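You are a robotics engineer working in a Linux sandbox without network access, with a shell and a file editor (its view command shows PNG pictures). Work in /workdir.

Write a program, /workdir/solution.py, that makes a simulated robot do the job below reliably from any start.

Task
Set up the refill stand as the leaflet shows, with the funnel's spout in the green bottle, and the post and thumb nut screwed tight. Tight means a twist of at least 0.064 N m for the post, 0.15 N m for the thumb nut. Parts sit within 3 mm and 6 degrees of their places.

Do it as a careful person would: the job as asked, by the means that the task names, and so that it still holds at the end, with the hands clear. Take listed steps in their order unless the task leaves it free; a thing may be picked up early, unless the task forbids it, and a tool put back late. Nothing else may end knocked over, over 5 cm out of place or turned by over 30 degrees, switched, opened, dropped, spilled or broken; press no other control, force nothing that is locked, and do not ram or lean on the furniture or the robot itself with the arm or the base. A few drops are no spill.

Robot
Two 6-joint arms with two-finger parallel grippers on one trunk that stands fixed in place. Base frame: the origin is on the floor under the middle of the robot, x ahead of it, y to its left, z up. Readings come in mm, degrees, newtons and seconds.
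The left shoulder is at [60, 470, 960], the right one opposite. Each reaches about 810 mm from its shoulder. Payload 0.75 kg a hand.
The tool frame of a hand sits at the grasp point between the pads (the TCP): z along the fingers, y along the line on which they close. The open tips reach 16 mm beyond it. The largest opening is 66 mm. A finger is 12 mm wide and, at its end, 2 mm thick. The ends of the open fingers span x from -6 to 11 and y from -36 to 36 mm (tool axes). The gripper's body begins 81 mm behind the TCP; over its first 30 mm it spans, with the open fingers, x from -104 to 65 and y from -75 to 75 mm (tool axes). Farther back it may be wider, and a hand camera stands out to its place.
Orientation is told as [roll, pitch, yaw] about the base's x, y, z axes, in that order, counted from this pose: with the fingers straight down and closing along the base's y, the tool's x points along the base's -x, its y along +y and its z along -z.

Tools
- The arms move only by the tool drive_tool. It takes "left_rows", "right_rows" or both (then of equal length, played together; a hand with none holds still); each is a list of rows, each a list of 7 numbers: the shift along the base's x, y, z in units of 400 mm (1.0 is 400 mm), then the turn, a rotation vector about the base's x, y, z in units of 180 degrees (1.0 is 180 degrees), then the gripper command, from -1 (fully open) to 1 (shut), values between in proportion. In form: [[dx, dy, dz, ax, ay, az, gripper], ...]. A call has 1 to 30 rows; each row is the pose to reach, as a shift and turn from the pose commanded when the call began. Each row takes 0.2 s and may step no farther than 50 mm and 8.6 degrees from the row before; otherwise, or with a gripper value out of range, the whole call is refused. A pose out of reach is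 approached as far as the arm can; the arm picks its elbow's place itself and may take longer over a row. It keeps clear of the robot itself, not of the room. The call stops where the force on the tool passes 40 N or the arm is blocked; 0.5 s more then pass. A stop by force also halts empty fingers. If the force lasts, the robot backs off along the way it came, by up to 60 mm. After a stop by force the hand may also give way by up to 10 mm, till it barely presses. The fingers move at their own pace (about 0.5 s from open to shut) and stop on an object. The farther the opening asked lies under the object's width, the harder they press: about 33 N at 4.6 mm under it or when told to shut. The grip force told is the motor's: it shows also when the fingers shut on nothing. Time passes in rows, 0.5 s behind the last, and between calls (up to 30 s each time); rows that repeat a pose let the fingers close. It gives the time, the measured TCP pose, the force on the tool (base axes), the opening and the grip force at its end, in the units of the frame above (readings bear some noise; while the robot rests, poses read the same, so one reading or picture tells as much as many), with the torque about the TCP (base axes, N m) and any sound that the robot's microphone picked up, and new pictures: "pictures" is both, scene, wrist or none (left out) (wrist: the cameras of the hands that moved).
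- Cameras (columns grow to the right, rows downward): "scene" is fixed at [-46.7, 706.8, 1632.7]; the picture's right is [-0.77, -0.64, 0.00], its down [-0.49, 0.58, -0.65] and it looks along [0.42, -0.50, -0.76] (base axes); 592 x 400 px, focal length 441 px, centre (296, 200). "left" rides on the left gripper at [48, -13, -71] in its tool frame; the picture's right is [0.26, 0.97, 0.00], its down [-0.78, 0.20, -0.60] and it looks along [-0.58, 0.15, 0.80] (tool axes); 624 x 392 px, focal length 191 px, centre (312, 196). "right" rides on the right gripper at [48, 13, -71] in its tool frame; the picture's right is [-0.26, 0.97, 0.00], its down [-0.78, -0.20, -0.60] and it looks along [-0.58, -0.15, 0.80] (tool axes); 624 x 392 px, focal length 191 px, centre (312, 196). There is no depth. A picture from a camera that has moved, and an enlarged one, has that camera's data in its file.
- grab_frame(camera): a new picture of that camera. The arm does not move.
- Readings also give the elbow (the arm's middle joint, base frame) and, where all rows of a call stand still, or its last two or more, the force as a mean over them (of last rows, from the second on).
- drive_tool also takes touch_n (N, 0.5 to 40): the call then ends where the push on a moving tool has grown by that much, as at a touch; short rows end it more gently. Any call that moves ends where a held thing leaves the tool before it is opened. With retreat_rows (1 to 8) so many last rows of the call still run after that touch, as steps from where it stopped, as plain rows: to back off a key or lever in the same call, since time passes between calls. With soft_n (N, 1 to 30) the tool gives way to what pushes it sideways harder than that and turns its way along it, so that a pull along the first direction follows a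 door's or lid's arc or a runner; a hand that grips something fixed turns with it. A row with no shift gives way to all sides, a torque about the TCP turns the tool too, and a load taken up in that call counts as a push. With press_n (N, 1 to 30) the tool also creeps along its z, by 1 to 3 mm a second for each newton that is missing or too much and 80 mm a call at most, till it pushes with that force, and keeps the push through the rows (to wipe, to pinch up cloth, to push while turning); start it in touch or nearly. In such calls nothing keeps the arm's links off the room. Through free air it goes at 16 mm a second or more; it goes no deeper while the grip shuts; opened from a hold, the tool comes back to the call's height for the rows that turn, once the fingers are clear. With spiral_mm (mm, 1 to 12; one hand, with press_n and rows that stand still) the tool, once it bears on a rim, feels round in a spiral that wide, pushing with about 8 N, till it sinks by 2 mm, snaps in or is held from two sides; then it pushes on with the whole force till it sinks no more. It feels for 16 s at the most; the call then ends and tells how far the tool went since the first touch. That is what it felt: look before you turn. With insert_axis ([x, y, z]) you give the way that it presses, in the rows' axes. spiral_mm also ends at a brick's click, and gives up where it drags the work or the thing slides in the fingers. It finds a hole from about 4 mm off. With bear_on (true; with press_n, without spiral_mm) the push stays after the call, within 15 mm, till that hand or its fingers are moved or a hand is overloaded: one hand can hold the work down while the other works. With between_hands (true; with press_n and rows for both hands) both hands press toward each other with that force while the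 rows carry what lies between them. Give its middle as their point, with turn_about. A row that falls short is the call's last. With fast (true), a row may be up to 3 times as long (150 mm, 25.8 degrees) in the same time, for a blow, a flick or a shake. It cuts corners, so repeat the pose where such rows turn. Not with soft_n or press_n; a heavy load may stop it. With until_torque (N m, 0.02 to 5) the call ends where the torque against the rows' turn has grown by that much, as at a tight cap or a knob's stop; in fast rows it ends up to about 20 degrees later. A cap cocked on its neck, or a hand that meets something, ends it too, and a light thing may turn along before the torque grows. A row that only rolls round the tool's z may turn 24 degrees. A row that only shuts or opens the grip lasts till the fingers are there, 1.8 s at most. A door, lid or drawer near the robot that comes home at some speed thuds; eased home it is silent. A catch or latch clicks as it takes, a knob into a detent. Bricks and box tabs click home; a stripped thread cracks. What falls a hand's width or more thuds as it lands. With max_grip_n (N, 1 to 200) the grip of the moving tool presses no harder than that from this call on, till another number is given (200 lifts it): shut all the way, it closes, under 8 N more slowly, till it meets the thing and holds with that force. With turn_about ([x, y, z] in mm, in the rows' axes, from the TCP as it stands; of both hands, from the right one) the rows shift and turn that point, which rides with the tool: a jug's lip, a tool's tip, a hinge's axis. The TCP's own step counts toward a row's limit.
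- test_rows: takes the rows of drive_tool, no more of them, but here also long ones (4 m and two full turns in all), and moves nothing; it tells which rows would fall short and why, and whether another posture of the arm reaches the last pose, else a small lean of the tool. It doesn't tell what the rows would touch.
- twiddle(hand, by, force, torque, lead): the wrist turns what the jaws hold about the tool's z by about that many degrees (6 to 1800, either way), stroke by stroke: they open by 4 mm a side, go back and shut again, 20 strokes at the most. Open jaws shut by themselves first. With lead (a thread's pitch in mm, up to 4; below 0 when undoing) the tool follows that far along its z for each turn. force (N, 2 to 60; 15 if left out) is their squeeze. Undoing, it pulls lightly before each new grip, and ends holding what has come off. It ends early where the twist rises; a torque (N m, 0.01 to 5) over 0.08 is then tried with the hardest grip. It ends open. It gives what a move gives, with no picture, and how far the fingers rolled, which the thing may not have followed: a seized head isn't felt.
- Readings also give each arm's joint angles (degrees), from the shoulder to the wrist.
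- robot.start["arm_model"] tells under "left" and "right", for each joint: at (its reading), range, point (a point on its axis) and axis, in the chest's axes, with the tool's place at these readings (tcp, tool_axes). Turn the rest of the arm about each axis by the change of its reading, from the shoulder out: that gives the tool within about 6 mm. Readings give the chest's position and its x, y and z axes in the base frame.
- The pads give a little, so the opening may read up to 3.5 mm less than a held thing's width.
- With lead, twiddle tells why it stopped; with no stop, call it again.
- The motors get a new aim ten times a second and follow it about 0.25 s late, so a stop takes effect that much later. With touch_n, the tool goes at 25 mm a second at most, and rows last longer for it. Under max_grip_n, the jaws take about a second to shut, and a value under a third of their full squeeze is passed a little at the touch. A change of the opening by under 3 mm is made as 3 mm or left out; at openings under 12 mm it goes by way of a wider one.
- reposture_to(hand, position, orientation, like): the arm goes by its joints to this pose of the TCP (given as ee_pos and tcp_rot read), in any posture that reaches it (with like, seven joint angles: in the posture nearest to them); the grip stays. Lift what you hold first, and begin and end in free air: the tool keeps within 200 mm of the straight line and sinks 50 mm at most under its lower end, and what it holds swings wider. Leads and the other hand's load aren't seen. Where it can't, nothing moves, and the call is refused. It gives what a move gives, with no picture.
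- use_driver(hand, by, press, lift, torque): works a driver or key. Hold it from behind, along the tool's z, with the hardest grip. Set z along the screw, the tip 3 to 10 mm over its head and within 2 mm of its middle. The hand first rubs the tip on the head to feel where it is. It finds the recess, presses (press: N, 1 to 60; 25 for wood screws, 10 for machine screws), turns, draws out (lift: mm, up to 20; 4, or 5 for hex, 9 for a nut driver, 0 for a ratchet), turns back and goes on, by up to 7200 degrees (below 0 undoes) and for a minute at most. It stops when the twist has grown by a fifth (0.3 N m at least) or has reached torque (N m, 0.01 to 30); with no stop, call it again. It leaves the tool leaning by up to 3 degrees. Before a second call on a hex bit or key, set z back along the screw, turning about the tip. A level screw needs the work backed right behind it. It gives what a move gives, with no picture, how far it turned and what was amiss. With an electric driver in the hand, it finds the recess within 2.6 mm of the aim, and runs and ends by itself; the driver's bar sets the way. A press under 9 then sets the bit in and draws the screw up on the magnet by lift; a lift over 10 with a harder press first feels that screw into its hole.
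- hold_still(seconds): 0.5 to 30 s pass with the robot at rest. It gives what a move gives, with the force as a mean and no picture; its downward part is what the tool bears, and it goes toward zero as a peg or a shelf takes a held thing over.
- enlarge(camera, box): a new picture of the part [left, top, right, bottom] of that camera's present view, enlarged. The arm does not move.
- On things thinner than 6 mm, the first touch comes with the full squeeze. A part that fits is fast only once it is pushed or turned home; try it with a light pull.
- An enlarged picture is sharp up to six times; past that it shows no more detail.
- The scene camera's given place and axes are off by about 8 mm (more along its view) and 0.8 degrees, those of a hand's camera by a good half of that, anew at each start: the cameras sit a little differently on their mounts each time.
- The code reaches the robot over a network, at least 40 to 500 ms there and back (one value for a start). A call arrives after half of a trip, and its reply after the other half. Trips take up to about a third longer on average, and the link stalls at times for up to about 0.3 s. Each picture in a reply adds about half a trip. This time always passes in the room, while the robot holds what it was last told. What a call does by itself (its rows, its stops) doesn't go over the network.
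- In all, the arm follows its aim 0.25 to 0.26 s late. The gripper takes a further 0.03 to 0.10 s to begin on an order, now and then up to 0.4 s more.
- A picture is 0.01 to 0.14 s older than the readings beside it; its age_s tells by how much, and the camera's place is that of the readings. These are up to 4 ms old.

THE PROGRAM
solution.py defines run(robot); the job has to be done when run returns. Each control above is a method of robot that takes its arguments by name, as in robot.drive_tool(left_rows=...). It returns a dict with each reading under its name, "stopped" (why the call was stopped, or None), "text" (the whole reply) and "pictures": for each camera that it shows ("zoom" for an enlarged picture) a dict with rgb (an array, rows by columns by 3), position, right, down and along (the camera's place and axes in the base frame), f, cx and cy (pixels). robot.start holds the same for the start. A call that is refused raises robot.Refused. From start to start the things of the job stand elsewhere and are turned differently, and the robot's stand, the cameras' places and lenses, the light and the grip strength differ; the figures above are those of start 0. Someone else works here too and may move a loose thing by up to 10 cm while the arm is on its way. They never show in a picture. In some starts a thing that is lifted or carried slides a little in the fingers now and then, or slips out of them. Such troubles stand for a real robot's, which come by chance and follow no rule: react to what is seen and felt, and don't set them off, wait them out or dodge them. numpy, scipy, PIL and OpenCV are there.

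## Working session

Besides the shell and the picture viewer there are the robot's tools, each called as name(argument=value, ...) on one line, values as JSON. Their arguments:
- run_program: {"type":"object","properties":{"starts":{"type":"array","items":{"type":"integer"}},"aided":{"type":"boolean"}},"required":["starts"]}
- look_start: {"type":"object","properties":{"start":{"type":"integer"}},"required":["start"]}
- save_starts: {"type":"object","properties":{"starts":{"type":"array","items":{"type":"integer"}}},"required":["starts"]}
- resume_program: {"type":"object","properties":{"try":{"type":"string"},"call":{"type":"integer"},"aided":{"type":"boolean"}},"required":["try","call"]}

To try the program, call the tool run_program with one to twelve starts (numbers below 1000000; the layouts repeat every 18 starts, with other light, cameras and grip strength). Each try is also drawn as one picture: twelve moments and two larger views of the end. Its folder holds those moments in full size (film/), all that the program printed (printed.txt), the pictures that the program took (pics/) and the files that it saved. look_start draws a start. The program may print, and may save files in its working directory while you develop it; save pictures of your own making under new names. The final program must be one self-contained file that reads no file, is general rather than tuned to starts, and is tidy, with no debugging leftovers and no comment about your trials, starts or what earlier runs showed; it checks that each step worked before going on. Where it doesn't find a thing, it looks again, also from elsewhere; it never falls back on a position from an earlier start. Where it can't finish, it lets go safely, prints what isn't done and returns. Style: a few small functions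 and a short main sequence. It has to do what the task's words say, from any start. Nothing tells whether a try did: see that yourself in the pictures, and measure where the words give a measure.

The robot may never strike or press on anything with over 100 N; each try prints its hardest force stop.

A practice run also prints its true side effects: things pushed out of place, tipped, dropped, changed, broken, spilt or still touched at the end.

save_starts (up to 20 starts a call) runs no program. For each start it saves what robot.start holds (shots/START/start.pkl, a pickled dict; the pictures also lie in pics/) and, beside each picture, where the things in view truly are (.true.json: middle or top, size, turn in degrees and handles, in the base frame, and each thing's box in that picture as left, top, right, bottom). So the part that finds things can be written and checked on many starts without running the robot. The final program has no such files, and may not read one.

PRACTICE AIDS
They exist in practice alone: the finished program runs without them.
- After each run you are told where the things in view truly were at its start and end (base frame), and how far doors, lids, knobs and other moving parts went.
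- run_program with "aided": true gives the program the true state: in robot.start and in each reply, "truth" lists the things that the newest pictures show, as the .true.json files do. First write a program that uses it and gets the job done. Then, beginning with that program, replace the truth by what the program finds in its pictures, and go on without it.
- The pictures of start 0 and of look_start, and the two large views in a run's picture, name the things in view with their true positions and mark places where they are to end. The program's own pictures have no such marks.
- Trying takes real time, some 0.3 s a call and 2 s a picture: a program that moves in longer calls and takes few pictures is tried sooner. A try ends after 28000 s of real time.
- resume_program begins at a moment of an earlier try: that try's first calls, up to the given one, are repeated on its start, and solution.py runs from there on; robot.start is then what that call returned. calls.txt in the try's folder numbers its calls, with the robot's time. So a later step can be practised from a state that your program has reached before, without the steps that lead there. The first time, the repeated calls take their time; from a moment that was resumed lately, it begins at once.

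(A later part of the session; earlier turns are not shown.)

```bash
cd /workdir && cat src/e_arm.py src/f_find.py
```

```text
# ---------------------------------------------------------------- moving an arm

FRICTION = np.array([.15, .6, .42, .22, .2, .05])


def read_pose(reply, side):
    return pose(reply[side + '_ee_pos'], Rot.from_euler('xyz', reply[side + '_tcp_rot'], degrees=True).as_matrix() @ DOWN)


def steps(A, B, mm, deg):
    """The poses of a straight move from A to B."""
    d = between(A, B)
    n = int(max(norm(d[:3]) / mm, norm(d[3:]) / deg)) + 1
    return [nudge(A, d * (i + 1) / n) for i in range(n)]


class Arm:
    """An arm that is told true poses. Each joint's aim leads it by its droop and by its friction band."""

    def __init__(self, robot, belief, side):
        self.robot, self.belief, self.side = robot, belief, side
        self.grip, self.held, self.calibrated = -1., None, False
        self.droop, self.slack = np.zeros(6), np.zeros(6)
        self.resume(robot.start)
        shot = robot.start['pictures'][side]
        U, _, V = np.linalg.svd(np.column_stack([shot['right'], shot['down'], shot['along']]))
        belief.mount[side] = inv(read_pose(robot.start, side)) @ pose(shot['position'], U @ V)

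    @property
    def tool(self):
        return self.belief[self.side]

    def take(self, reply):
        self.q = self.belief.motors[self.side] = inverse(self.side, read_pose(reply, self.side))
        self.gap, self.reply = reply[self.side + '_finger_gap'], reply

    def resume(self, reply):
        """Carries on after a call that left the commanded pose wherever it ended."""
        self.take(reply)
        self.sent = forward(self.side, self.q + self.droop + FRICTION * self.slack)

    def send(self, poses, **options):
        """Commands these poses; false if the arm was stopped on the way."""
        while poses:
            rows = [[*between(self.sent, T) / np.repeat([400, 180], 3), self.grip] for T in poses[:30]]
            reply = self.robot.drive_tool(**{self.side + '_rows': rows}, **options)
            self.take(reply)
            self.sent, poses = poses[:30][-1], poses[30:]
            if reply['stopped'] or 'press_n' in options:
                self.resume(reply)
            if reply['stopped']:
                return False
        return True

    def play(self, path, free=True, share=1., **options):
        """Runs through these motor angles. Only a move in free air teaches the droop."""
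        start, last, slack, poses = self.q, self.q, self.slack, [self.sent]
        for q in path:
            slack, last = np.clip(slack + (q - last) / 0.05, -1, 1), q
            lead = self.droop + FRICTION * (self.slack + share * (slack - self.slack))
            poses += steps(poses[-1], forward(self.side, q + lead), 49, 8.4)
        done = self.send(poses[1:] + poses[-1:], **options)
        if done and free:
            lead = inverse(self.side, self.sent) - self.q
            self.slack = np.where(np.abs(self.q - start) > 0.3, slack, np.clip((lead - self.droop) / FRICTION, -1, 1))
            self.droop = lead - FRICTION * self.slack
        else:
            self.slack = slack
        return done

    def follow(self, poses, **options):
        return self.play([self.belief.motors_for(self.side, T) for T in poses], **options)

    def line(self, T, mm=20, **options):
        return self.follow(steps(self.tool, T, mm, 6), **options)

    def settle(self, point, target, within=0.6, tries=8):
        """Brings a point of the tool's frame onto a target by the three large joints, which move most finely."""
        weight = np.array([1, 1, 0.4])
        for _ in range(tries):
            miss = (target - apply(self.tool, point)) * weight
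            if norm(miss) < within:
                break
            J = carry(jacobian(self.side, self.q)[0], self.tool[:3, :3] @ point)[:3, :3] * weight[:, None]
            change = 0.8 * np.linalg.solve(J.T @ J + 0.5 * np.eye(3), J.T @ miss)
            self.play([self.q + np.r_[change, 0, 0, 0]], share=0.6)
        return norm((target - apply(self.tool, point)) * weight)

    def fingers(self, gap, **options):
        self.grip = float(np.clip(1 - gap / 33, -1, 1))
        self.send([self.sent], **options)

    def roll(self, to, sink=0., **options):
        """Turns the last joint alone to this angle; false if it was stopped."""
        by = to - inverse(self.side, self.sent)[5]
        shares = np.linspace(0, 1, int(abs(by) / 23) + 2)[1:]
        return self.send([self.sent @ pose(sink * s * UP, rz(by * s)) for s in shares], **options)

    def travel(self, T):
        if not self.play(plan_way(self, T)):
            raise Trouble('the %s arm was stopped on its way' % self.side)

    def pictures(self, *spots):
        """A wide picture and one enlarged on each spot, a (place, radius)."""
        self.take(self.robot.hold_still(seconds=0.5))
        wide = Picture(self.robot.grab_frame(camera=self.side)['pictures'][self.side], self.side, self.q)
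        pics, camera = [wide], self.belief.camera(wide)[0]
        for place, radius in spots:
            local = apply(inv(camera), place)
            half = np.clip(wide.f * radius / max(local[2], 1), 33, 130) * wide.size / wide.size[1]
            middle = np.clip(wide.pixels(local), half, wide.size - half)
            corners = [int(v) for v in np.r_[middle - half, middle + half]]
            pics.append(Picture(self.robot.enlarge(camera=self.side, box=corners)['pictures']['zoom'], self.side, self.q))
        return pics

    def look(self, *spots):
        """Updates the belief from new pictures; gives how well each thing in view looks as it should."""
        self.pics = [p.mask_fingers(self.belief.mount[self.side], self.gap) for p in self.pictures(*spots)]
        self.belief.age(self.side)
        return observe(self.belief, self.pics, [n for n in self.belief.anchor if n != 'leaflet'])

    def calibrate(self):
        """Finds how the camera sits on the hand."""
        pics = self.pictures((self.tool[:3, 3], 45))
        self.belief.mount[self.side], found = find_mount(pics, self.gap, self.belief.mount[self.side])
        return found


# ---------------------------------------------------------------- finding the things

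# Mean and spread of log(red / green), log(blue / green) and log(brightness).
TINTS = {'wood': (.37, -.85, 4.5, .055, .2, .3), 'board': (-.11, 0, 4.6, .03, .03, .25),
         'teal': (-.23, -.07, 4.5, .06, .04, .3), 'black': (.02, -.09, 3.5, .08, .08, .3),
         'grey': (0, -.08, 4.25, .04, .04, .22), 'white': (.03, -.14, 4.95, .04, .05, .3),
         'glare': (0, -.03, 5.5, .05, .15, .12), 'red': (.74, -.19, 4.4, .2, .1, .45),
         'yellow': (.19, -.9, 4.8, .055, .35, .5), 'green': (-.45, -.67, 4.1, .15, .17, .4),
         'blue': (-.4, .35, 4.2, .12, .12, .5)}
LOOKS = {'post board': ['board'], 'funnel board': ['board'], 'leaflet': ['white', 'glare'], 'foot': ['teal'],
         'post': ['grey', 'white', 'glare', 'black'], 'sleeve': ['black'], 'cup': ['yellow'], 'bottle': ['green'],
         'ring arm': ['red'], 'thumb nut': ['yellow', 'glare'], 'funnel': ['white', 'glare'], 'strainer': ['blue'],
         'lid': ['grey']}
TILTS = {'leaflet': [29], 'post': [0, 90], 'sleeve': [0, 90], 'bottle': [0, 90], 'funnel': [0, 71]}
YAWS = {'leaflet': range(-30, 31, 3), 'foot': range(0, 360, 6), 'ring arm': range(0, 360, 8),
        **{board: range(-120, -59, 4) for board in BOARDS}}
REGIONS = {'post board': ((240, 560), (-450, -150)), 'funnel board': ((240, 560), (0, 350)),
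           'leaflet': ((500, 800), (-150, 400))}
WORKTOP = (190, 680), (-600, 460)


def floor_at(belief, places):
    """The height of the table or of a board under each place."""
    height = np.full(np.shape(places)[:-1], TABLE)
    for board in filter(belief.__contains__, BOARDS):
        height[(np.abs(apply(inv(belief[board]), places)) < SHAPES[board][0][1][1])[..., :2].all(-1)] += BOARD
    return height


def grid(x, y, step):
    return np.mgrid[x[0]:x[1] + 0.1:step, y[0]:y[1] + 0.1:step, 0:1].reshape(3, -1).T


def read(pic, camera, image, points, unseen=0):
    """An image's values where the picture shows these points."""
    uv = pic.pixels(apply(inv(camera), points)).reshape(-1, 2)
    values, shown = np.full((len(uv),) + image.shape[2:], unseen, np.float32), np.nonzero(pic.shows(uv))[0]
    for k in range(0, len(shown), 30000):
        values[shown[k:k + 30000]] = sample(image, uv[None, shown[k:k + 30000]])[0]
    return values.reshape(points.shape[:-1] + image.shape[2:])


def tint_shares(pic, camera):
    """How likely each pixel is to have each tint. The table and the boards tell the camera's colour cast."""
    r, g, b = np.log(cv2.GaussianBlur(pic.rgb.astype(np.float32), (0, 0), 0.9) + 8).transpose(2, 0, 1)
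    x, tints = np.dstack([r - g, b - g, (r + g + b) / 3]), np.array(list(TINTS.values()), np.float32)
    top = read(pic, camera, x, grid((250, 500), (-450, 350), 6) + TABLE * UP)
    for width in (2, 1.5, 1):
        miss = top[:, None] - tints[:2, :3]
        w = np.exp(-0.5 * ((miss / tints[:2, 3:] / width) ** 2).sum(2))[..., None] / tints[:2, 3:] ** 2
        cast = (w * miss).sum((0, 1)) / (w.sum((0, 1)) + 10 / tints[1, 3:] ** 2)
        x, top = x - cast, top - cast
    like = np.array([np.exp(-0.5 * (((x - t[:3]) / t[3:]) ** 2).sum(2)) for t in tints])
    return dict(zip(TINTS, like / (like.sum(0) + 0.02)))


class Clues:
    """What a wide picture tells of one thing: where its colour is, and where edges are."""

    def __init__(self, belief, pic, name):
        self.belief, self.pic, self.name, self.camera = belief, pic, name, belief.camera(pic)[0]
        pic.shares = pic.shares or tint_shares(pic, self.camera)
        size = np.ptp(SKIN[name], axis=0).max()
        self.step, blur = 3 + size / 35, 1 + size / 140
        self.colour = sum(pic.shares[t] for t in LOOKS[name])
        self.blob = self.colour * (1 - 0.7 * cv2.blur(self.colour, (int(size * 2),) * 2))
        soft = cv2.GaussianBlur(pic.soft, (0, 0), blur)
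        gv, gu = np.gradient(3 * soft - 2 * soft.mean(2, keepdims=True), axis=(0, 1))
        doubled = np.dstack([(gu * gu - gv * gv).mean(2), 2 * (gu * gv).mean(2)])
        strength = norm(doubled, axis=2, keepdims=True) + 1e-6
        self.edges = doubled / strength * np.minimum(np.sqrt(strength) * blur / 7, 1)

    def at(self, image, points, unseen=0):
        return read(self.pic, self.camera, image, points, unseen)

    def places(self, tilt):
        """Where, over the table and before the leaflet, the thing's middle may be."""
        places, eye, shares = grid(*REGIONS.get(self.name, WORKTOP), self.step), self.camera[:3, 3], self.pic.shares
        height = (SKIN[self.name] @ ry(tilt).T)[:, 2]
        places[:, 2] = TABLE
        if self.name not in REGIONS:
            places[:, 2] = floor_at(self.belief, places)
            top = cv2.blur(shares['wood'] + shares['board'] + shares['teal'], (61, 61))
            places = places[self.at(top, places, 1) > 0.2] + UP * (height.mean() - height.min())
            places = places[self.at(cv2.dilate(self.blob, np.ones((11, 11))), places) > 0.25]
            if 'leaflet' in self.belief:
                return places[first_hit('leaflet', self.belief['leaflet'], eye, places - eye) > 1.03]
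            return places
        return places + UP * (height.mean() - height.min())

    def guesses(self):
        """Poses in which the thing would cover most of its colour."""
        middle, out = SKIN[self.name].mean(0), []
        body, sign = SKIN[self.name][np.linspace(0, len(SKIN[self.name]) - 1, 50).astype(int)], np.ones(50)
        if self.name == 'leaflet':
            body = np.array(list(itertools.product([0], np.linspace(-228, 228, 16), (-18, 14, 50))))
            sign = np.where((np.abs(body[:, 1]) < 210) & (body[:, 2] > 0), 1., -1.)
        for tilt in TILTS.get(self.name, [0]):
            places, found = self.places(tilt), []
            yaws = YAWS.get(self.name, range(0, 360, 12) if tilt else [0])
            for R in (rz(yaw) @ ry(tilt) for yaw in yaws if len(places)):
                cover = self.at(self.blob, places[:, None] + (body - middle) @ R.T, 0.15) @ sign
                for _ in range(2 if len(yaws) > 1 else 10):
                    k = cover.argmax()
                    found.append((cover[k], pose(places[k] - R @ middle, R)))
                    cover[norm(places - places[k], axis=1) < 25] = 0
            out += [T for cover, T in sorted(found, key=lambda f: -f[0])[:40] if cover > 0.5 * max(f[0] for f in found)]
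        return out

    def support(self, T, shifts):
        """The sum of how well edges and colour bear out the thing's edges, for each shift of T; and their weight."""
        e, normal = visible_edges(self.pic, self.camera, self.name, {self.name: T})
        weight, outline = 0.4 + 0.6 * e[:, 9], e[e[:, 9] > 0]
        doubled = np.c_[normal[:, 0] ** 2 - normal[:, 1] ** 2, 2 * normal.prod(1)] * weight[:, None]
        hair = outline[:, 6:9] / norm(outline[:, 6:9], axis=1, keepdims=True) * self.step / 1.5
        inside, outside = (self.at(self.colour, apply(T, outline[:, :3] + d) + shifts) for d in (-hair, hair))
        along = (self.at(self.edges, apply(T, e[:, :3]) + shifts) * doubled).sum((1, 2))
        return 0.6 * along + 0.4 * (inside * (1 - 0.6 * outside)).mean(1) * weight.sum() if len(outline) else 0 * along, weight.sum()


def rank(belief, pics, name):
    """The poses that the pictures suggest for a thing, with their scores, the likeliest first."""
    clues, ranked = [Clues(belief, pic, name) for pic in pics], []
    span = -3 * clues[0].step, 3 * clues[0].step
    shifts, guesses = grid(span, span, clues[0].step / 2)[:, None], []
    for T in (T for c in clues for T in c.guesses()):
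        if all(np.abs(between(T, G) / [8, 8, 8, 1, 1, 1]).max() > 1 for G in guesses):
            guesses.append(T)
            votes = [c.support(T, shifts) for c in clues]
            score = sum(v[0] for v in votes) / (sum(v[1] for v in votes) + 10)
            ranked.append((score.max(), shift(T, shifts[score.argmax(), 0])))
    return sorted(ranked, key=lambda r: -r[0])


def rest_spread(belief, name, T):
    """How far a thing may be off a guess: little in height and lean where it stands on a level floor."""
    skin = apply(T, SKIN[name])
    around = skin + 6 * (skin - skin.mean(0)) / norm(skin - skin.mean(0), axis=1, keepdims=True)
    if name in BOARDS or T[2, 2] > 0.99 and not np.ptp(floor_at(belief, around)):
        return [30, 30, 0.3, 0.3, 0.3, 8]
    return [30, 30, 3, 8, 8, 8]


def find(belief, pics, name):
    """Searches the pictures for a thing and puts it into the belief; true if it was found."""
    belief.anchor.pop(name, None)
    start, best = belief.state(), (0.5, None)
    ranked = rank(belief, pics, name)
    for score, T in ranked[:4]:
        if score > max(0.33, 0.85 * ranked[0][0]):
            belief.put(name, T, rest_spread(belief, name, T))
            share = fit(belief, pics, [name], 3 + np.ptp(SKIN[name], axis=0).max() / 50).get(name, 0)
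            if share * min(1, 0.5 + score) > best[0]:
                best = share * min(1, 0.5 + score), belief.state()
            belief.restore(start)
    belief.restore(best[1] or start)
    note('find', name, np.array([r[0] for r in ranked[:4]]), round(best[0], 2))
    return best[1] is not None
```

```bash
cd /workdir && cat src/g_plan.py src/h_job.py
```

```text
# ---------------------------------------------------------------- planning grasps and ways

# For each part: the heights at which it may be held, each with its width there.
GRIPS = {'post': [(133, 12), (105, 12)], 'sleeve': [(106, 22), (85, 22)], 'cup': [(18, 58)],
         'bottle': [(68, 38), (52, 38)], 'ring arm': [(21, 28)], 'thumb nut': [(10.5, 28)], 'funnel': [(78, 58)],
         'strainer': [(19, 58)], 'lid': [(23, 18)]}
THREADED = 'post', 'thumb nut'
HULLS = [ConvexHull(h).equations for h in FINGER + PALM]
BEYOND = np.vstack([grid((-180, 180), (150, 300), 12) + z * UP for z in (20, 50, 80)])
PLATFORM = grid((100, 180), (-700, 700), 20) + 836 * UP


class Scene:
    """What a hand has to keep clear of, as points; the things named are left out."""

    def __init__(self, belief, *without, extra=()):
        self.world = {n: T for n, T in belief.world().items() if n not in without}
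        skins = [apply(T, SKIN[n]) for n, T in [*self.world.items(), *extra]]
        points = np.vstack([apply(self.world['post board'], BEYOND), PLATFORM, *skins])
        self.points = points[points[:, 2] > TABLE + BOARD + 2]
        self.tree = cKDTree(self.points)
        self.boards = [(inv(self.world[b]), SHAPES[b][0][1][1, :2]) for b in BOARDS]

    def above_floor(self, points):
        over = sum((np.abs(apply(T, points)[:, :2]) < half + 4).all(1) for T, half in self.boards)
        return (points[:, 2] - TABLE - BOARD * over).min()

    def hand(self, T, gap):
        """The hand's clearance; its body is given a wider berth than its fingers."""
        fingers = np.vstack([(h + [0, gap / 2, 0]) * [1, side, 1] for h in FINGER for side in (-1, 1)])
        clear = min(self.above_floor(apply(T, fingers)) + 2, self.above_floor(apply(T, np.vstack(PALM))) - 6)
        if clear < 0:
            return clear
        p = apply(inv(T), self.points)
        p = p[(p[:, 2] < 45) & (np.abs(p[:, 1]) < 105) & (p[:, 0] < 95) & (p[:, 0] > -180)]
        p[:, 1] = np.abs(p[:, 1])
        for k, planes in enumerate(HULLS):
            offset, berth = (gap / 2, 0) if k < len(FINGER) else (0, 4)
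            clear = min(clear, (planes[:, :3] @ p.T + (planes[:, 3] - planes[:, 1] * offset)[:, None]).max(0).min(initial=99) - berth)
        return clear

    def thing(self, name, T):
        points = apply(T, SKIN[name][::2])
        return min(self.tree.query(points, distance_upper_bound=40)[0].min() - 2, self.above_floor(points))


def opening(width):
    return min(66, width + 22)


def hold(name, height, azimuth, tilt):
    """The tool's pose in the frame of a part that it holds at this height."""
    R = aim(azimuth, tilt)
    return pose(height * UP - R @ [0 if name in THREADED and not tilt else 2.5, 0, 8], R)


def backed(T, distance):
    return shift(T, -distance * T[:3, 2])


def strain(belief, side, poses):
    """How awkward these poses are for an arm; infinite if one is out of its reach."""
    room = min(leeway(belief.motors_for(side, T)) for T in poses)
    return np.inf if room < 0 else max(0, 14 - room) ** 2 / 30


def squeeze(scene, poses, gap):
    """How narrow it is for the hand in these poses; infinite if it does not fit."""
    cost = 0
    for T in poses:
        clear = scene.hand(T, gap)
        if clear < 1.5:
            return np.inf
        cost = max(cost, 30 / clear)
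    return cost


def rise(name):
    """How far a part is lifted to get it clear."""
    return 65 if name in ('post', 'funnel') else 30


def stances(belief, sides, name, scene, T, lift, grip):
    """For each azimuth, what it costs to have the hand on a part at T and to move it up by lift, for each arm."""
    height, width, tilt = grip
    costs = np.full((len(sides), 24), np.inf)
    for k in range(24):
        tool = T @ hold(name, height, 15 * k, tilt)
        if tool[2, 2] < 0.2:
            poses = [tool, backed(tool, 20), backed(tool, 50)]
            reach = np.array([strain(belief, side, [tool, poses[2], shift(tool, lift * UP)]) for side in sides])
            if reach.min() < np.inf:
                costs[:, k] = reach + squeeze(scene, poses + [shift(tool, lift * UP)], opening(width))
    return costs


Plan = collections.namedtuple('Plan', 'cost side grip pick place')


def plan_move(belief, name, start, goal, drop, sides=tuple(SHOULDER), coaxial=False):
    """The easiest way for one hand to take a part from start and lower it by drop into goal; or None."""
    here, there = (Scene(belief, name, extra=[(name, T)]) for T in (start, goal))
    best = None
    for tilt in [0] if coaxial else (0, 10, -10, 20, -20, 30, -30, 45, -45, 60, -60, 75, -75, 90, -90):
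        for k, (height, width) in enumerate(GRIPS[name][:1] if coaxial else GRIPS[name]):
            base, grip = abs(tilt) / 12 + 2 * k + 2 * (tilt < 0), (height, width, tilt)
            if best and base + 6 > best.cost:
                continue
            pick = stances(belief, sides, name, here, start, rise(name), grip)
            if pick.min() < np.inf:
                cost = base + pick[:, :, None] + stances(belief, sides, name, there, goal, drop + 15, grip)[:, None]
                if name == 'ring arm':
                    cost += np.where(np.eye(24), 0, np.inf)
                s, a, b = np.unravel_index(cost.argmin(), cost.shape)
                if cost.min() < (best.cost if best else np.inf):
                    best = Plan(cost.min(), sides[s], grip, 15 * a, 15 * b)
    return best


def joint_steps(a, b):
    n = int(np.abs((b - a) / [4, 4, 4, 7, 7, 8]).max()) + 1
    return [a + (b - a) * (i + 1) / n for i in range(n)]


def plan_way(arm, T):
    """Motor angles that take the hand, and what it holds, well clear of everything to T."""
    belief, side = arm.belief, arm.side
    scene, goal = Scene(belief, arm.held), belief.motors_for(side, T)
    errors, carried = belief.x[belief.slot[side]], arm.held and inv(arm.tool) @ belief[arm.held]

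    def clear(q):
        tool = true_tool(side, q, errors)[0]
        return min(scene.hand(tool, arm.gap), scene.thing(arm.held, tool @ carried) if arm.held else 99)

    def raised(T, height, inward):
        toward = (SHOULDER[side] - T[:3, 3]) * [1, 1, 0]
        return belief.motors_for(side, shift(T, height * UP + inward * toward / norm(toward)))

    wanted, best = min(22, clear(arm.q) - 1, clear(goal) - 1), (-np.inf, None)
    halfway = true_tool(side, (arm.q + goal) / 2, errors)[0]
    top = max(arm.tool[2, 3], T[2, 3])
    routes = [[]]
    for height, inward in itertools.product((0, 35, 70, 110, 160, 220), (0, 50, 120)):
        ends = [raised(P, top + height - P[2, 3], inward) for P in (arm.tool, halfway, T)]
        routes += [ends[:1], ends[1:2], ends[2:], ends[::2], ends]
    for via in routes:
        if all(leeway(q) > -3 for q in via):
            stops = [arm.q, *via, goal]
            path, least = [q for a, b in zip(stops, stops[1:]) for q in joint_steps(a, b)], np.inf
            for q in path:
                least = min(least, clear(q))
                if least <= best[0]:
                    break
            best = max(best, (least, path), key=lambda b: b[0])
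            if least >= wanted:
                break
    if best[0] < min(wanted, 4):
        raise Trouble('no clear way for the %s hand' % side)
    return best[1]


# ---------------------------------------------------------------- the job

OWN = {'right': ['post board', 'foot', 'sleeve', 'ring arm', 'thumb nut', 'post'],
       'left': ['funnel board', 'leaflet', 'cup', 'bottle', 'strainer', 'funnel', 'lid']}
VIEWS = {'right': [(260, -300, 0, 0), (330, -310, 0, 12), (290, -130, 20, 8), (250, -400, -15, 5), (400, -200, 10, 10)],
         'left': [(260, 200, 0, 0), (330, 210, 0, 12), (290, 70, -20, 8), (250, 300, 15, 5), (400, 130, -10, 10)]}
# For each part: its mate, its seat's x and z in the mate's frame, and how far it sinks from the first touch.
SEATS = {'post': ('foot', STUD, 16, 14), 'sleeve': ('post', 0, 0, 166), 'cup': ('foot', RECESS, 10, 6),
         'bottle': ('cup', 0, 0, 24), 'ring arm': ('post', 0, 118, 48), 'thumb nut': ('post', 0, 148, 18),
         'funnel': ('ring arm', RECESS - STUD, -36, 46), 'strainer': ('funnel', 0, 74.5, 9.5),
         'lid': ('strainer', 0, 15, 6)}
HOLDER = pose([-45, 65, BOARD])


def parking(side):
    return pose([240, 0.95 * SHOULDER[side][1], 1070], aim(0))


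class Job:
    def __init__(self, robot):
        self.robot, self.belief = robot, Belief()
        self.arms = {side: Arm(robot, self.belief, side) for side in SHOULDER}

    def use(self, side):
        """Gives an arm, with the other one out of its way."""
        for arm in self.arms.values():
            if arm.side != side and norm(arm.tool[:3, 3] - parking(arm.side)[:3, 3]) > 60:
                self.go(arm, parking(arm.side))
        return self.arms[side]

    def go(self, arm, T):
        if all(board in self.belief for board in BOARDS):
            return arm.travel(T)
        if arm.tool[2, 3] < 1000:
            arm.line(shift(arm.tool, (1040 - arm.tool[2, 3]) * UP), mm=40)
        arm.play(joint_steps(arm.q, self.belief.motors_for(arm.side, T)))

    def views(self, side, which):
        arm, pics = self.use(side), []
        arm.fingers(66)
        for x, y, azimuth, tilt in which:
            self.go(arm, pose([x, y, 1040], aim(azimuth, tilt)))
            if not arm.calibrated:
                arm.calibrated = arm.calibrate() > 0.7
            pics.append(arm.pictures()[0].mask_fingers(self.belief.mount[side], arm.gap))
        return pics

    def survey(self):
        belief, pics = self.belief, {}
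        for side in ('left', 'right'):
            pics[side], board = self.views(side, VIEWS[side][:3]), OWN[side][0]
            if not find(belief, pics[side][:2], board):
                raise Trouble('the %s is not found' % board)
            observe(belief, pics[side][2:], [board])
        find(belief, pics['right'], 'foot')
        for side in pics:
            note(side, observe(belief, pics[side], list(belief.anchor)))
        belief.put('post', belief['post board'] @ HOLDER, [1, 1, 0.3, 1, 1, 1], 'post board')
        note(observe(belief, pics['right'], ['post']))
        for side in pics:
            for name in OWN[side]:
                if name not in belief:
                    find(belief, pics[side], name)

    def see(self, arm, name, *spots):
        """Looks, and insists that the thing is where it is believed to be."""
        skin = apply(self.belief[name], SKIN[name])
        scores = arm.look(*spots or [(skin.mean(0), 8 + norm(np.ptp(skin, axis=0)) / 2.4)])
        if scores.get(name, 0) <= LIKE:
            raise Trouble('the %s is not where it was' % name)

    def pick(self, arm, name, plan):
        belief, (height, width, tilt) = self.belief, plan.grip
        grasp = hold(name, height, plan.pick, tilt)
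        arm.fingers(opening(width))
        arm.travel(backed(belief[name] @ grasp, 50))
        for back in (22, 0):
            self.see(arm, name)
            target = backed(belief[name] @ grasp, back)
            arm.line(target, mm=10)
            note('settled', arm.settle(np.zeros(3), target[:3, 3], 1.2, 4), between(arm.tool, target))
        T = belief[name]
        arm.fingers(0, max_grip_n=20)
        arm.take(self.robot.hold_still(seconds=0.5))
        note('gripped', name, arm.gap, (inv(arm.tool) @ T)[:3, 3])
        if not -4.5 < arm.gap - width < 2.5:
            raise Trouble('the %s is not gripped' % name)
        off = apply(inv(arm.tool) @ T, height * UP)[1]
        belief.put(name, shift(T, -off * arm.tool[:3, 1]), [2, 2, 1.5, 2, 3, 2], arm.side)
        arm.held = name
        arm.line(shift(arm.tool, rise(name) * UP), mm=10)
        self.see(arm, name)
        note('in hand', (inv(arm.tool) @ belief[name])[:3, 3], (inv(arm.tool) @ belief[name])[:3, 2], arm.gap)

    def seat(self, name):
        mate, x, z, _ = SEATS[name]
        T = self.belief[mate] @ pose([x, 0, z])
        R = self.belief['foot'][:3, :3]
        return pose(T[:3, 3], swing(R[:, 2], T[:3, 2]) @ R)

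    def tool_for(self, arm, plan, goal, height):
        """The tool's pose that has the held part this high over a goal."""
        name, carried = arm.held, inv(arm.tool) @ self.belief[arm.held]
        R = (goal @ hold(name, plan.grip[0], plan.place, plan.grip[2]) @ carried)[:3, :3]
        R = goal[:3, :3] if name == 'ring arm' else swing(R[:, 2], goal[:3, 2]) @ R
        return pose(apply(goal, height * UP), R) @ inv(carried)

    def offset(self, name):
        """Where a part is in the frame of its seat."""
        return (inv(self.seat(name)) @ self.belief[name])[:3, 3]

    def insert(self, arm, name, plan):
        belief, drop = self.belief, SEATS[name][3]

        def aim_at(height):
            return self.tool_for(arm, plan, self.seat(name), height)

        def line_up(height):
            self.see(arm, name, (apply(self.seat(name), drop * UP), 45))
            point = (inv(arm.tool) @ belief[name])[:3, 3]
            note('before', self.offset(name))
            note('lined up', arm.settle(point, apply(self.seat(name), height * UP)), self.offset(name), angle(belief[name][:3, 2], UP))

        arm.travel(aim_at(drop + 18))
        self.see(arm, name, (apply(self.seat(name), drop * UP), 45))
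        arm.line(aim_at(drop + 4), mm=5)
        line_up(drop + 3)
        for height in sorted({max(drop - 7, -3), max(drop - 35, -3), -3}, reverse=True):
            if name in THREADED and height < 4:
                height = 4
            arm.line(shift(arm.tool, apply(self.seat(name), height * UP) - belief[name][:3, 3]), mm=6, free=False)
            status(arm, 'down to', height, self.offset(name))
        belief.loosen(name, [1, 1, 1, 1, 1, 1])
        arm.look((apply(self.seat(name), drop * UP), 45))
        note('seen', self.offset(name), angle(belief[name][:3, 2], UP))

    def release(self, arm, name, width):
        belief = self.belief
        T, arm.held = belief[name], None
        arm.fingers(opening(width))
        belief.put(name, T, [1.5, 1.5, 2, 1.5, 1.5, 2], 'foot')
        arm.line(backed(arm.tool, 50), mm=12)
        self.see(arm, name)
        note('released', name, self.offset(name), angle(belief[name][:3, 2], UP))

    def screw(self, arm, name):
        belief, (height, width) = self.belief, GRIPS[name][0]
        T, arm.held, sunk = belief[name], None, self.offset(name)[2]
        belief.put(name, T, [1, 1, 3, 1, 1, 1], 'foot')
        for stroke in range(12):
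            arm.fingers(width + 12)
            arm.roll(-150)
            note(arm.settle(np.array([0, 0, 8]), apply(self.seat(name), (height + max(0, min(sunk, 4) - stroke)) * UP), 1, 3))
            arm.fingers(0, max_grip_n=200)
            arm.take(self.robot.hold_still(seconds=0.5))
            free = arm.roll(150, 1, until_torque=0.06 if name == 'post' else 0.1)
            self.robot.grab_frame(camera=arm.side); status(arm, 'stroke', free, arm.q[5]); compare(belief, name, 'ring arm')
            if not free:
                break
        for _ in range(2):
            arm.fingers(width + 12)
            arm.roll(-30)
            note(arm.settle(np.array([0, 0, 8]), apply(self.seat(name), height * UP), 1, 3))
            arm.fingers(0, max_grip_n=200)
            arm.take(self.robot.hold_still(seconds=0.5))
            for k in range(4):
                arm.roll(arm.q[5] + 15)
                self.robot.grab_frame(camera=arm.side); status(arm, 'tighten', arm.q[5]); compare(belief, name, 'ring arm')
        belief.put(name, self.seat(name), [.5, .5, .5, .3, .3, 1], 'foot')
        belief.loosen('foot', [1, 1, .1, .1, .1, 1])
```

```bash
cd /workdir && cat devlog.py exp.py dev.py tools/build.py tools/looks.py t4.py; ls runs
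```

```text
import pickle, time as _time
np.set_printoptions(precision=2, suppress=True, linewidth=200)
_SH={'stand foot':'foot','spacer sleeve':'sleeve','ring arm':'ring arm','bottle cup':'cup','refill bottle':'bottle','funnel lid':'lid','thumb nut':'thumb nut','post board':'post board','funnel board':'funnel board','funnel':'funnel','post':'post','strainer':'strainer'}
_LOG=open('log.txt','w');_T0=_time.time();_NOW=[0.,0];_TRUTH={};_LOOKS=[]
def _fmt(w):
    if isinstance(w,dict): return '{'+' '.join('%s:%.2f'%(k.replace(' board','B').replace(' ',''),v) for k,v in w.items())+'}'
    if isinstance(w,(float,np.floating)): return '%.2f'%w
    return str(w)
def note(*words):
    print('[%d %.0fs %.0fr]'%(_NOW[1],_NOW[0],_time.time()-_T0),*map(_fmt,words),file=_LOG,flush=True)
class Spy:
    def __init__(self,robot): self.r=robot;self.start=robot.start;self.Refused=robot.Refused
    def __getattr__(self,n):
        f=getattr(self.r,n)
        def g(**k):
            r=f(**k);_NOW[1]+=1;_NOW[0]=r.get('time',_NOW[0])
            for t in r.get('truth') or []:
                if t['name'] in _SH and 'size' in t: _TRUTH[_SH[t['name']]]=dict(t,at=_NOW[1])
            if r.get('stopped'): note('STOPPED',n,r['stopped'])
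            for line in r['text'].split('\n'):
                if 'sound' in line or 'heard' in line: note('SOUND',line)
            if n in('twiddle',) or 'press_n' in k: note(n,[l for l in r['text'].split('\n') if not l.startswith(('left_','right_','chest','time'))])
            return r
        return g
def _draw(pic,cam,world):
    im=pic.rgb.copy()
    for n in world:
        e,_=visible_edges(pic,cam,n,world)
        for uv,o in zip(pic.pixels(apply(inv(cam)@world[n],e[:,:3])),e[:,9]):
            cv2.circle(im,tuple((uv*16).round().astype(int).tolist()),9,(255,0,255) if o else (0,255,255),-1,cv2.LINE_AA,4)
    return im
_look=Arm.look
def _spylook(self,*spots,**k):
    before=self.belief.state()
    sc=_look(self,*spots,**k);n=_NOW[1]
    note('look',self.side,sc)
    cam=self.belief.camera(self.pics[0])[0]
    pickle.dump(dict(pics=[dict(rgb=cv2.imencode('.png',p.rgb)[1],f=p.f,cx=p.centre[0]+.5,cy=p.centre[1]+.5) for p in self.pics],side=self.side,q=self.q,gap=self.gap,before=before,after=self.belief.state(),motors=dict(self.belief.motors),mount=self.belief.mount,truth=dict(_TRUTH)),open('look%04d.pkl'%n,'wb'))
    return sc
Arm.look=_spylook
def compare(B,*names):
    for n in names or list(B.anchor):
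        if n in _TRUTH and n in B:
            t=_TRUTH[n];T=B[n];mid=(SKIN[n].max(0)+SKIN[n].min(0))/2
            note('   ',n,'err',apply(T,mid)-t['centre'],'tilt %.1f/%s'%(angle(T[:3,2],UP),t['tilt']),'yaw %.1f/%s'%(bearing(T[:,0]),t['yaw']),t['centre'],'@',t['at'])
def status(a,*w):
    r=a.reply;note(*w,'tool',a.tool[:3,3],'gap',a.gap,'F',r[a.side+'_force'],'M',r[a.side+'_moment'],'grip',r[a.side+'_grasp_force'])
_views=Job.views
def _spyviews(self,side,which):
    pics=_views(self,side,which)
    pickle.dump(dict(pics=[dict(rgb=cv2.imencode('.png',p.rgb)[1],f=p.f,cx=p.centre[0]+.5,cy=p.centre[1]+.5,q=p.motors) for p in pics],side=side,gap=self.arms[side].gap,state=self.belief.state(),motors=dict(self.belief.motors),mount=self.belief.mount,truth=dict(_TRUTH)),open('views%04d.pkl'%_NOW[1],'wb'))
    return pics
Job.views=_spyviews
def checkpoint(J,label):
    J.robot.hold_still(seconds=.5)
    st=dict(belief=J.belief.__dict__,arms={s:{k:v for k,v in a.__dict__.items() if k not in('robot','belief','pics','reply')} for s,a in J.arms.items()},job={k:v for k,v in J.__dict__.items() if k not in('robot','belief','arms')},call=_NOW[1])
    pickle.dump(st,open('state%04d.pkl'%_NOW[1],'wb'));note('CHECKPOINT',label,_NOW[1])
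def revive(robot,blob):
    import base64,zlib
    st=pickle.loads(zlib.decompress(base64.b64decode(blob)));J=Job.__new__(Job);J.robot=Spy(robot);J.__dict__.update(st['job']);_NOW[1]=st['call']
    J.belief=Belief();J.belief.__dict__.update(st['belief']);J.arms={}
    for s,d in st['arms'].items():
        a=J.arms[s]=Arm.__new__(Arm);a.__dict__.update(d);a.robot=J.robot;a.belief=J.belief;a.reply=robot.start
    return J
def step(J,name):
    B=J.belief
    plan=plan_move(B,name,B[name],J.seat(name),SEATS[name][3],coaxial=name in THREADED);note(name,plan)
    a=J.use(plan.side)
    J.pick(a,name,plan);compare(B,name)
    J.insert(a,name,plan);compare(B,name,'foot')
    if name in THREADED: checkpoint(J,name+' on');J.screw(a,name)
    J.release(a,name,plan.grip[1]);compare(B,name,'foot');checkpoint(J,name)
def run(robot):
    J=revive(robot,BLOB);B=J.belief;a=J.arms['right']
    J.screw(a,'post');J.release(a,'post',12);checkpoint(J,'post')
    for name in list(SEATS)[1:]: step(J,name)
import pickle,sys,json,glob,time
for _f in sorted(glob.glob('/workdir/src/*.py')): exec(compile(open(_f).read(),_f,'exec'))
np.set_printoptions(precision=2,suppress=True,linewidth=170)
SH={'stand foot':'foot','spacer sleeve':'sleeve','ring arm':'ring arm','bottle cup':'cup','refill bottle':'bottle','funnel lid':'lid','thumb nut':'thumb nut','post board':'post board','funnel board':'funnel board','funnel':'funnel','post':'post','strainer':'strainer','refill stand leaflet':'leaflet'}
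def truth_pose(t):
    if 'leaflet' in t['name']:
        R=rz(t['yaw']+90);return pose(np.r_[t['centre'][:2],750]+R@[-94,0,0],R@ry(29))
    R=rz(t['yaw']);off=np.array([43.5 if t['name']=='ring arm' else 0,0,t['size'][2]/2])
    p=np.array(t['centre'])-R@off
    if not t['tilt']: p[2]=t['foot_top_z'][0]
    return pose(p,R)
def draw(pic,cam,world,sc=2,names=None):
    im=cv2.resize(pic.rgb,None,fx=sc,fy=sc,interpolation=cv2.INTER_CUBIC)
    for n in names or world:
        e,_=visible_edges(pic,cam,n,world)
        for uv,o in zip(pic.pixels(apply(inv(cam)@world[n],e[:,:3])),e[:,9]):
            cv2.circle(im,tuple(((uv+.5)*sc*16-8).round().astype(int).tolist()),10,(255,0,255) if o else (0,255,255),-1,cv2.LINE_AA,4)
    return im
def save(path,ims,cols=2):
    h=max(i.shape[0] for i in ims);w=max(i.shape[1] for i in ims)
    M=np.zeros((h*((len(ims)+cols-1)//cols),w*cols,3),np.uint8)
    for k,i in enumerate(ims): M[k//cols*h:k//cols*h+i.shape[0],k%cols*w:k%cols*w+i.shape[1]]=i
    cv2.imwrite(path,M[...,::-1])
def loadpic(f):
    d=json.load(open(f[:-4]+'.json'));d['rgb']=cv2.imread(f)[...,::-1].copy();return Picture(d)
SURVEY=(18,20,22,23,24,26,29,31,33,34)
def survey_log(s): return pickle.load(open(f'/workdir/runs/013_start{s}/log.pkl','rb'))
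def layout(s):
    TR={}
    for f in glob.glob(f'/workdir/shots/{s%18}/pics/*.true.json'):
        d=json.load(open(f));d=d if isinstance(d,list) else d.get('things') or list(d.values())[0]
        for t in d:
            if t['name'] in SH and 'size' in t: TR[SH[t['name']]]=t
    return TR
def rundir(run): return glob.glob(f'/workdir/runs/{run}*')[0]
def load_look(run,n,when='after'):
    d=pickle.load(open(f'{rundir(run)}/look{n:04d}.pkl','rb'));B=Belief();B.restore(d[when]);B.motors=d['motors'];B.mount=d['mount']
    pics=[Picture(dict(p,rgb=cv2.imdecode(p['rgb'],1)),d['side'],d['q']).mask_fingers(B.mount[d['side']],d['gap']) for p in d['pics']]
    return B,pics,d
def load_views(f):
    d=pickle.load(open(f,'rb'))
    return d,[Picture(dict(p,rgb=cv2.imdecode(p['rgb'],1)),d['side'],p['q']).mask_fingers(d['mount'][d['side']],d['gap']) for p in d['pics']]
import sys,glob,base64,zlib
src=''.join(open(f).read() for f in sorted(glob.glob('/workdir/src/*.py'))).rstrip()+'\n'
for f in sys.argv[1:]:
    if f.endswith('.pkl'): src+='\nBLOB=%r\n'%base64.b64encode(zlib.compress(open('/workdir/'+f,'rb').read()))
    else: src+='\n\n'+open('/workdir/'+f).read()
open('/workdir/solution.py','w').write(src)
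import sys;sys.path.insert(0,'/workdir')
from dev import *
# usage: looks.py rundir call[:which] ...   (which: w wide, z zoom)
run=sys.argv[1];ims=[]
for a in sys.argv[2:]:
    n,_,w=a.partition(':');B,pics,d=load_look(run,int(n))
    for p in ([pics[0]] if w=='w' else pics[1:] if w=='z' else pics):
        im=draw(p,B.camera(p)[0],B.world(),1);cv2.putText(im,n,(5,20),0,.7,(255,255,255),2);ims.append(im)
if len(ims)>4: ims=[cv2.resize(i,None,fx=.8,fy=.8,interpolation=cv2.INTER_AREA) for i in ims]
save('/workdir/v/a.png',ims,2 if len(ims)<=4 else 3)
from dev import *
M=pickle.load(open('mounts.pkl','rb'))
ims=[]
for s in (map(int,sys.argv[1:]) if sys.argv[1:] else SURVEY):
    L=survey_log(s);TR={SH[t['name']]:t for l in L for t in l['truth'] if t['name'] in SH and 'size' in t}
    B=Belief();P=[];t0=time.time();out=[]
    for l in L:
        B.mount[l['side']]=M[s,l['side']];B.motors[l['side']]=l['q']
        P.append(Picture(l['shots'][0],l['side'],l['q']).mask_fingers(B.mount[l['side']],l['gap']))
    D={}
    for ps,b in ((P[:3],'post board'),(P[3:],'funnel board')):
        find(B,ps[:1],b);D[b]=B.dbg
        for p in (ps[2],ps[1]): observe(B,[p],[b])
    find(B,P[:3],'foot');D['foot']=B.dbg
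    for p in P[3:]+P[2:3]: observe(B,[p],[n for n in B.anchor])
    for n in ('leaflet','cup','bottle','funnel','strainer','lid'): find(B,P[3:],n);D[n]=B.dbg
    for n in ('sleeve','ring arm','thumb nut'): find(B,P[:3],n);D[n]=B.dbg
    print(s,round(time.time()-t0))
    for n in D:
        if n not in B: print('   MISSING',n,D[n]);continue
        if n not in TR: continue
        mid=(SKIN[n].max(0)+SKIN[n].min(0))/2;T=B[n]
        d=apply(T,mid)-(TR[n]['centre'] if n!='leaflet' else apply(truth_pose(TR[n]),mid))
        if n=='post board': d0=d
        yaw=wrap(bearing(T[:,0])-TR[n]['yaw']) if n in('foot','ring arm')+BOARDS else 0
        tl=angle(T[:3,2],UP)-TR[n]['tilt']-22*(n=='leaflet')
        if norm(d-d0)>12 or abs(yaw)>4 or abs(tl)>6 or D[n][1]<.58 or n=='post board': print('  ',n,d,round(yaw),round(tl),np.array(D[n][0]),round(D[n][1],2))
002_start0
003_start0
004_start1
005_start0
005_start12
005_start7
006_start0
006_start12
006_start7
007_start12
008_start0
008_start7
009_start0
010_start0
011_start3
012_start22
013_start18
013_start20
013_start22
013_start23
013_start24
013_start26
013_start29
013_start31
013_start33
013_start34
014_start12
015_start3
016_start3
017_start3
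018_start3
```

View /workdir/start0/pics/000_scene.png

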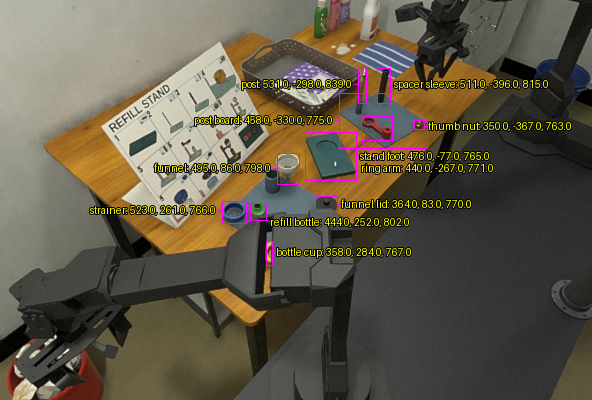

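```bash
cd /workdir && ls runs/018_start3 | head -80; ls runs/018_start3/film; tail -5 runs/018_start3/calls.txt; grep -n CHECKPOINT runs/018_start3/log.txt; ls v; sed -n 300,312p runs/018_start3/calls.txt | cut -c1-200
```

```text
calls.txt
film
film.png
log.txt
look0135.pkl
look0141.pkl
look0147.pkl
look0154.pkl
look0158.pkl
look0162.pkl
look0171.pkl
look0176.pkl
look0183.pkl
look0189.pkl
look0197.pkl
look0202.pkl
look0206.pkl
look0215.pkl
look0220.pkl
look0227.pkl
look0231.pkl
look0239.pkl
look0243.pkl
look0247.pkl
look0260.pkl
look0265.pkl
look0272.pkl
look0278.pkl
look0287.pkl
look0291.pkl
look0295.pkl
look0302.pkl
look0307.pkl
look0314.pkl
look0322.pkl
look0331.pkl
look0335.pkl
look0339.pkl
look0345.pkl
look0444.pkl
pics
printed.txt
solution.py
state0136.pkl
state0177.pkl
state0221.pkl
state0266.pkl
state0308.pkl
state0346.pkl
00_99s.png
01_120s.png
02_141s.png
03_165s.png
04_196s.png
05_230s.png
06_256s.png
07_300s.png
08_357s.png
09_421s.png
10_492s.png
11_571s.png
440 567.2 s drive_tool
441 569.1 s drive_tool
442 570.3 s hold_still
443 570.4 s grab_frame
444 570.6 s enlarge
46:[136 181s 73r] CHECKPOINT post 136
71:[177 232s 126r] CHECKPOINT sleeve 177
95:[221 289s 184r] CHECKPOINT cup 221
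119:[266 345s 239r] CHECKPOINT bottle 266
144:[308 398s 291r] CHECKPOINT ring arm 308
164:[346 443s 333r] CHECKPOINT thumb nut on 346
a.png
b.png
300 390.4 s hold_still
301 390.5 s grab_frame
302 390.8 s enlarge
303 392.4 s drive_tool
304 394.3 s drive_tool
305 395.4 s hold_still
306 395.6 s grab_frame
307 395.8 s enlarge
308 397.5 s hold_still
309 398.6 s drive_tool
310 405.4 s drive_tool
311 406.5 s drive_tool
312 407.6 s hold_still
```

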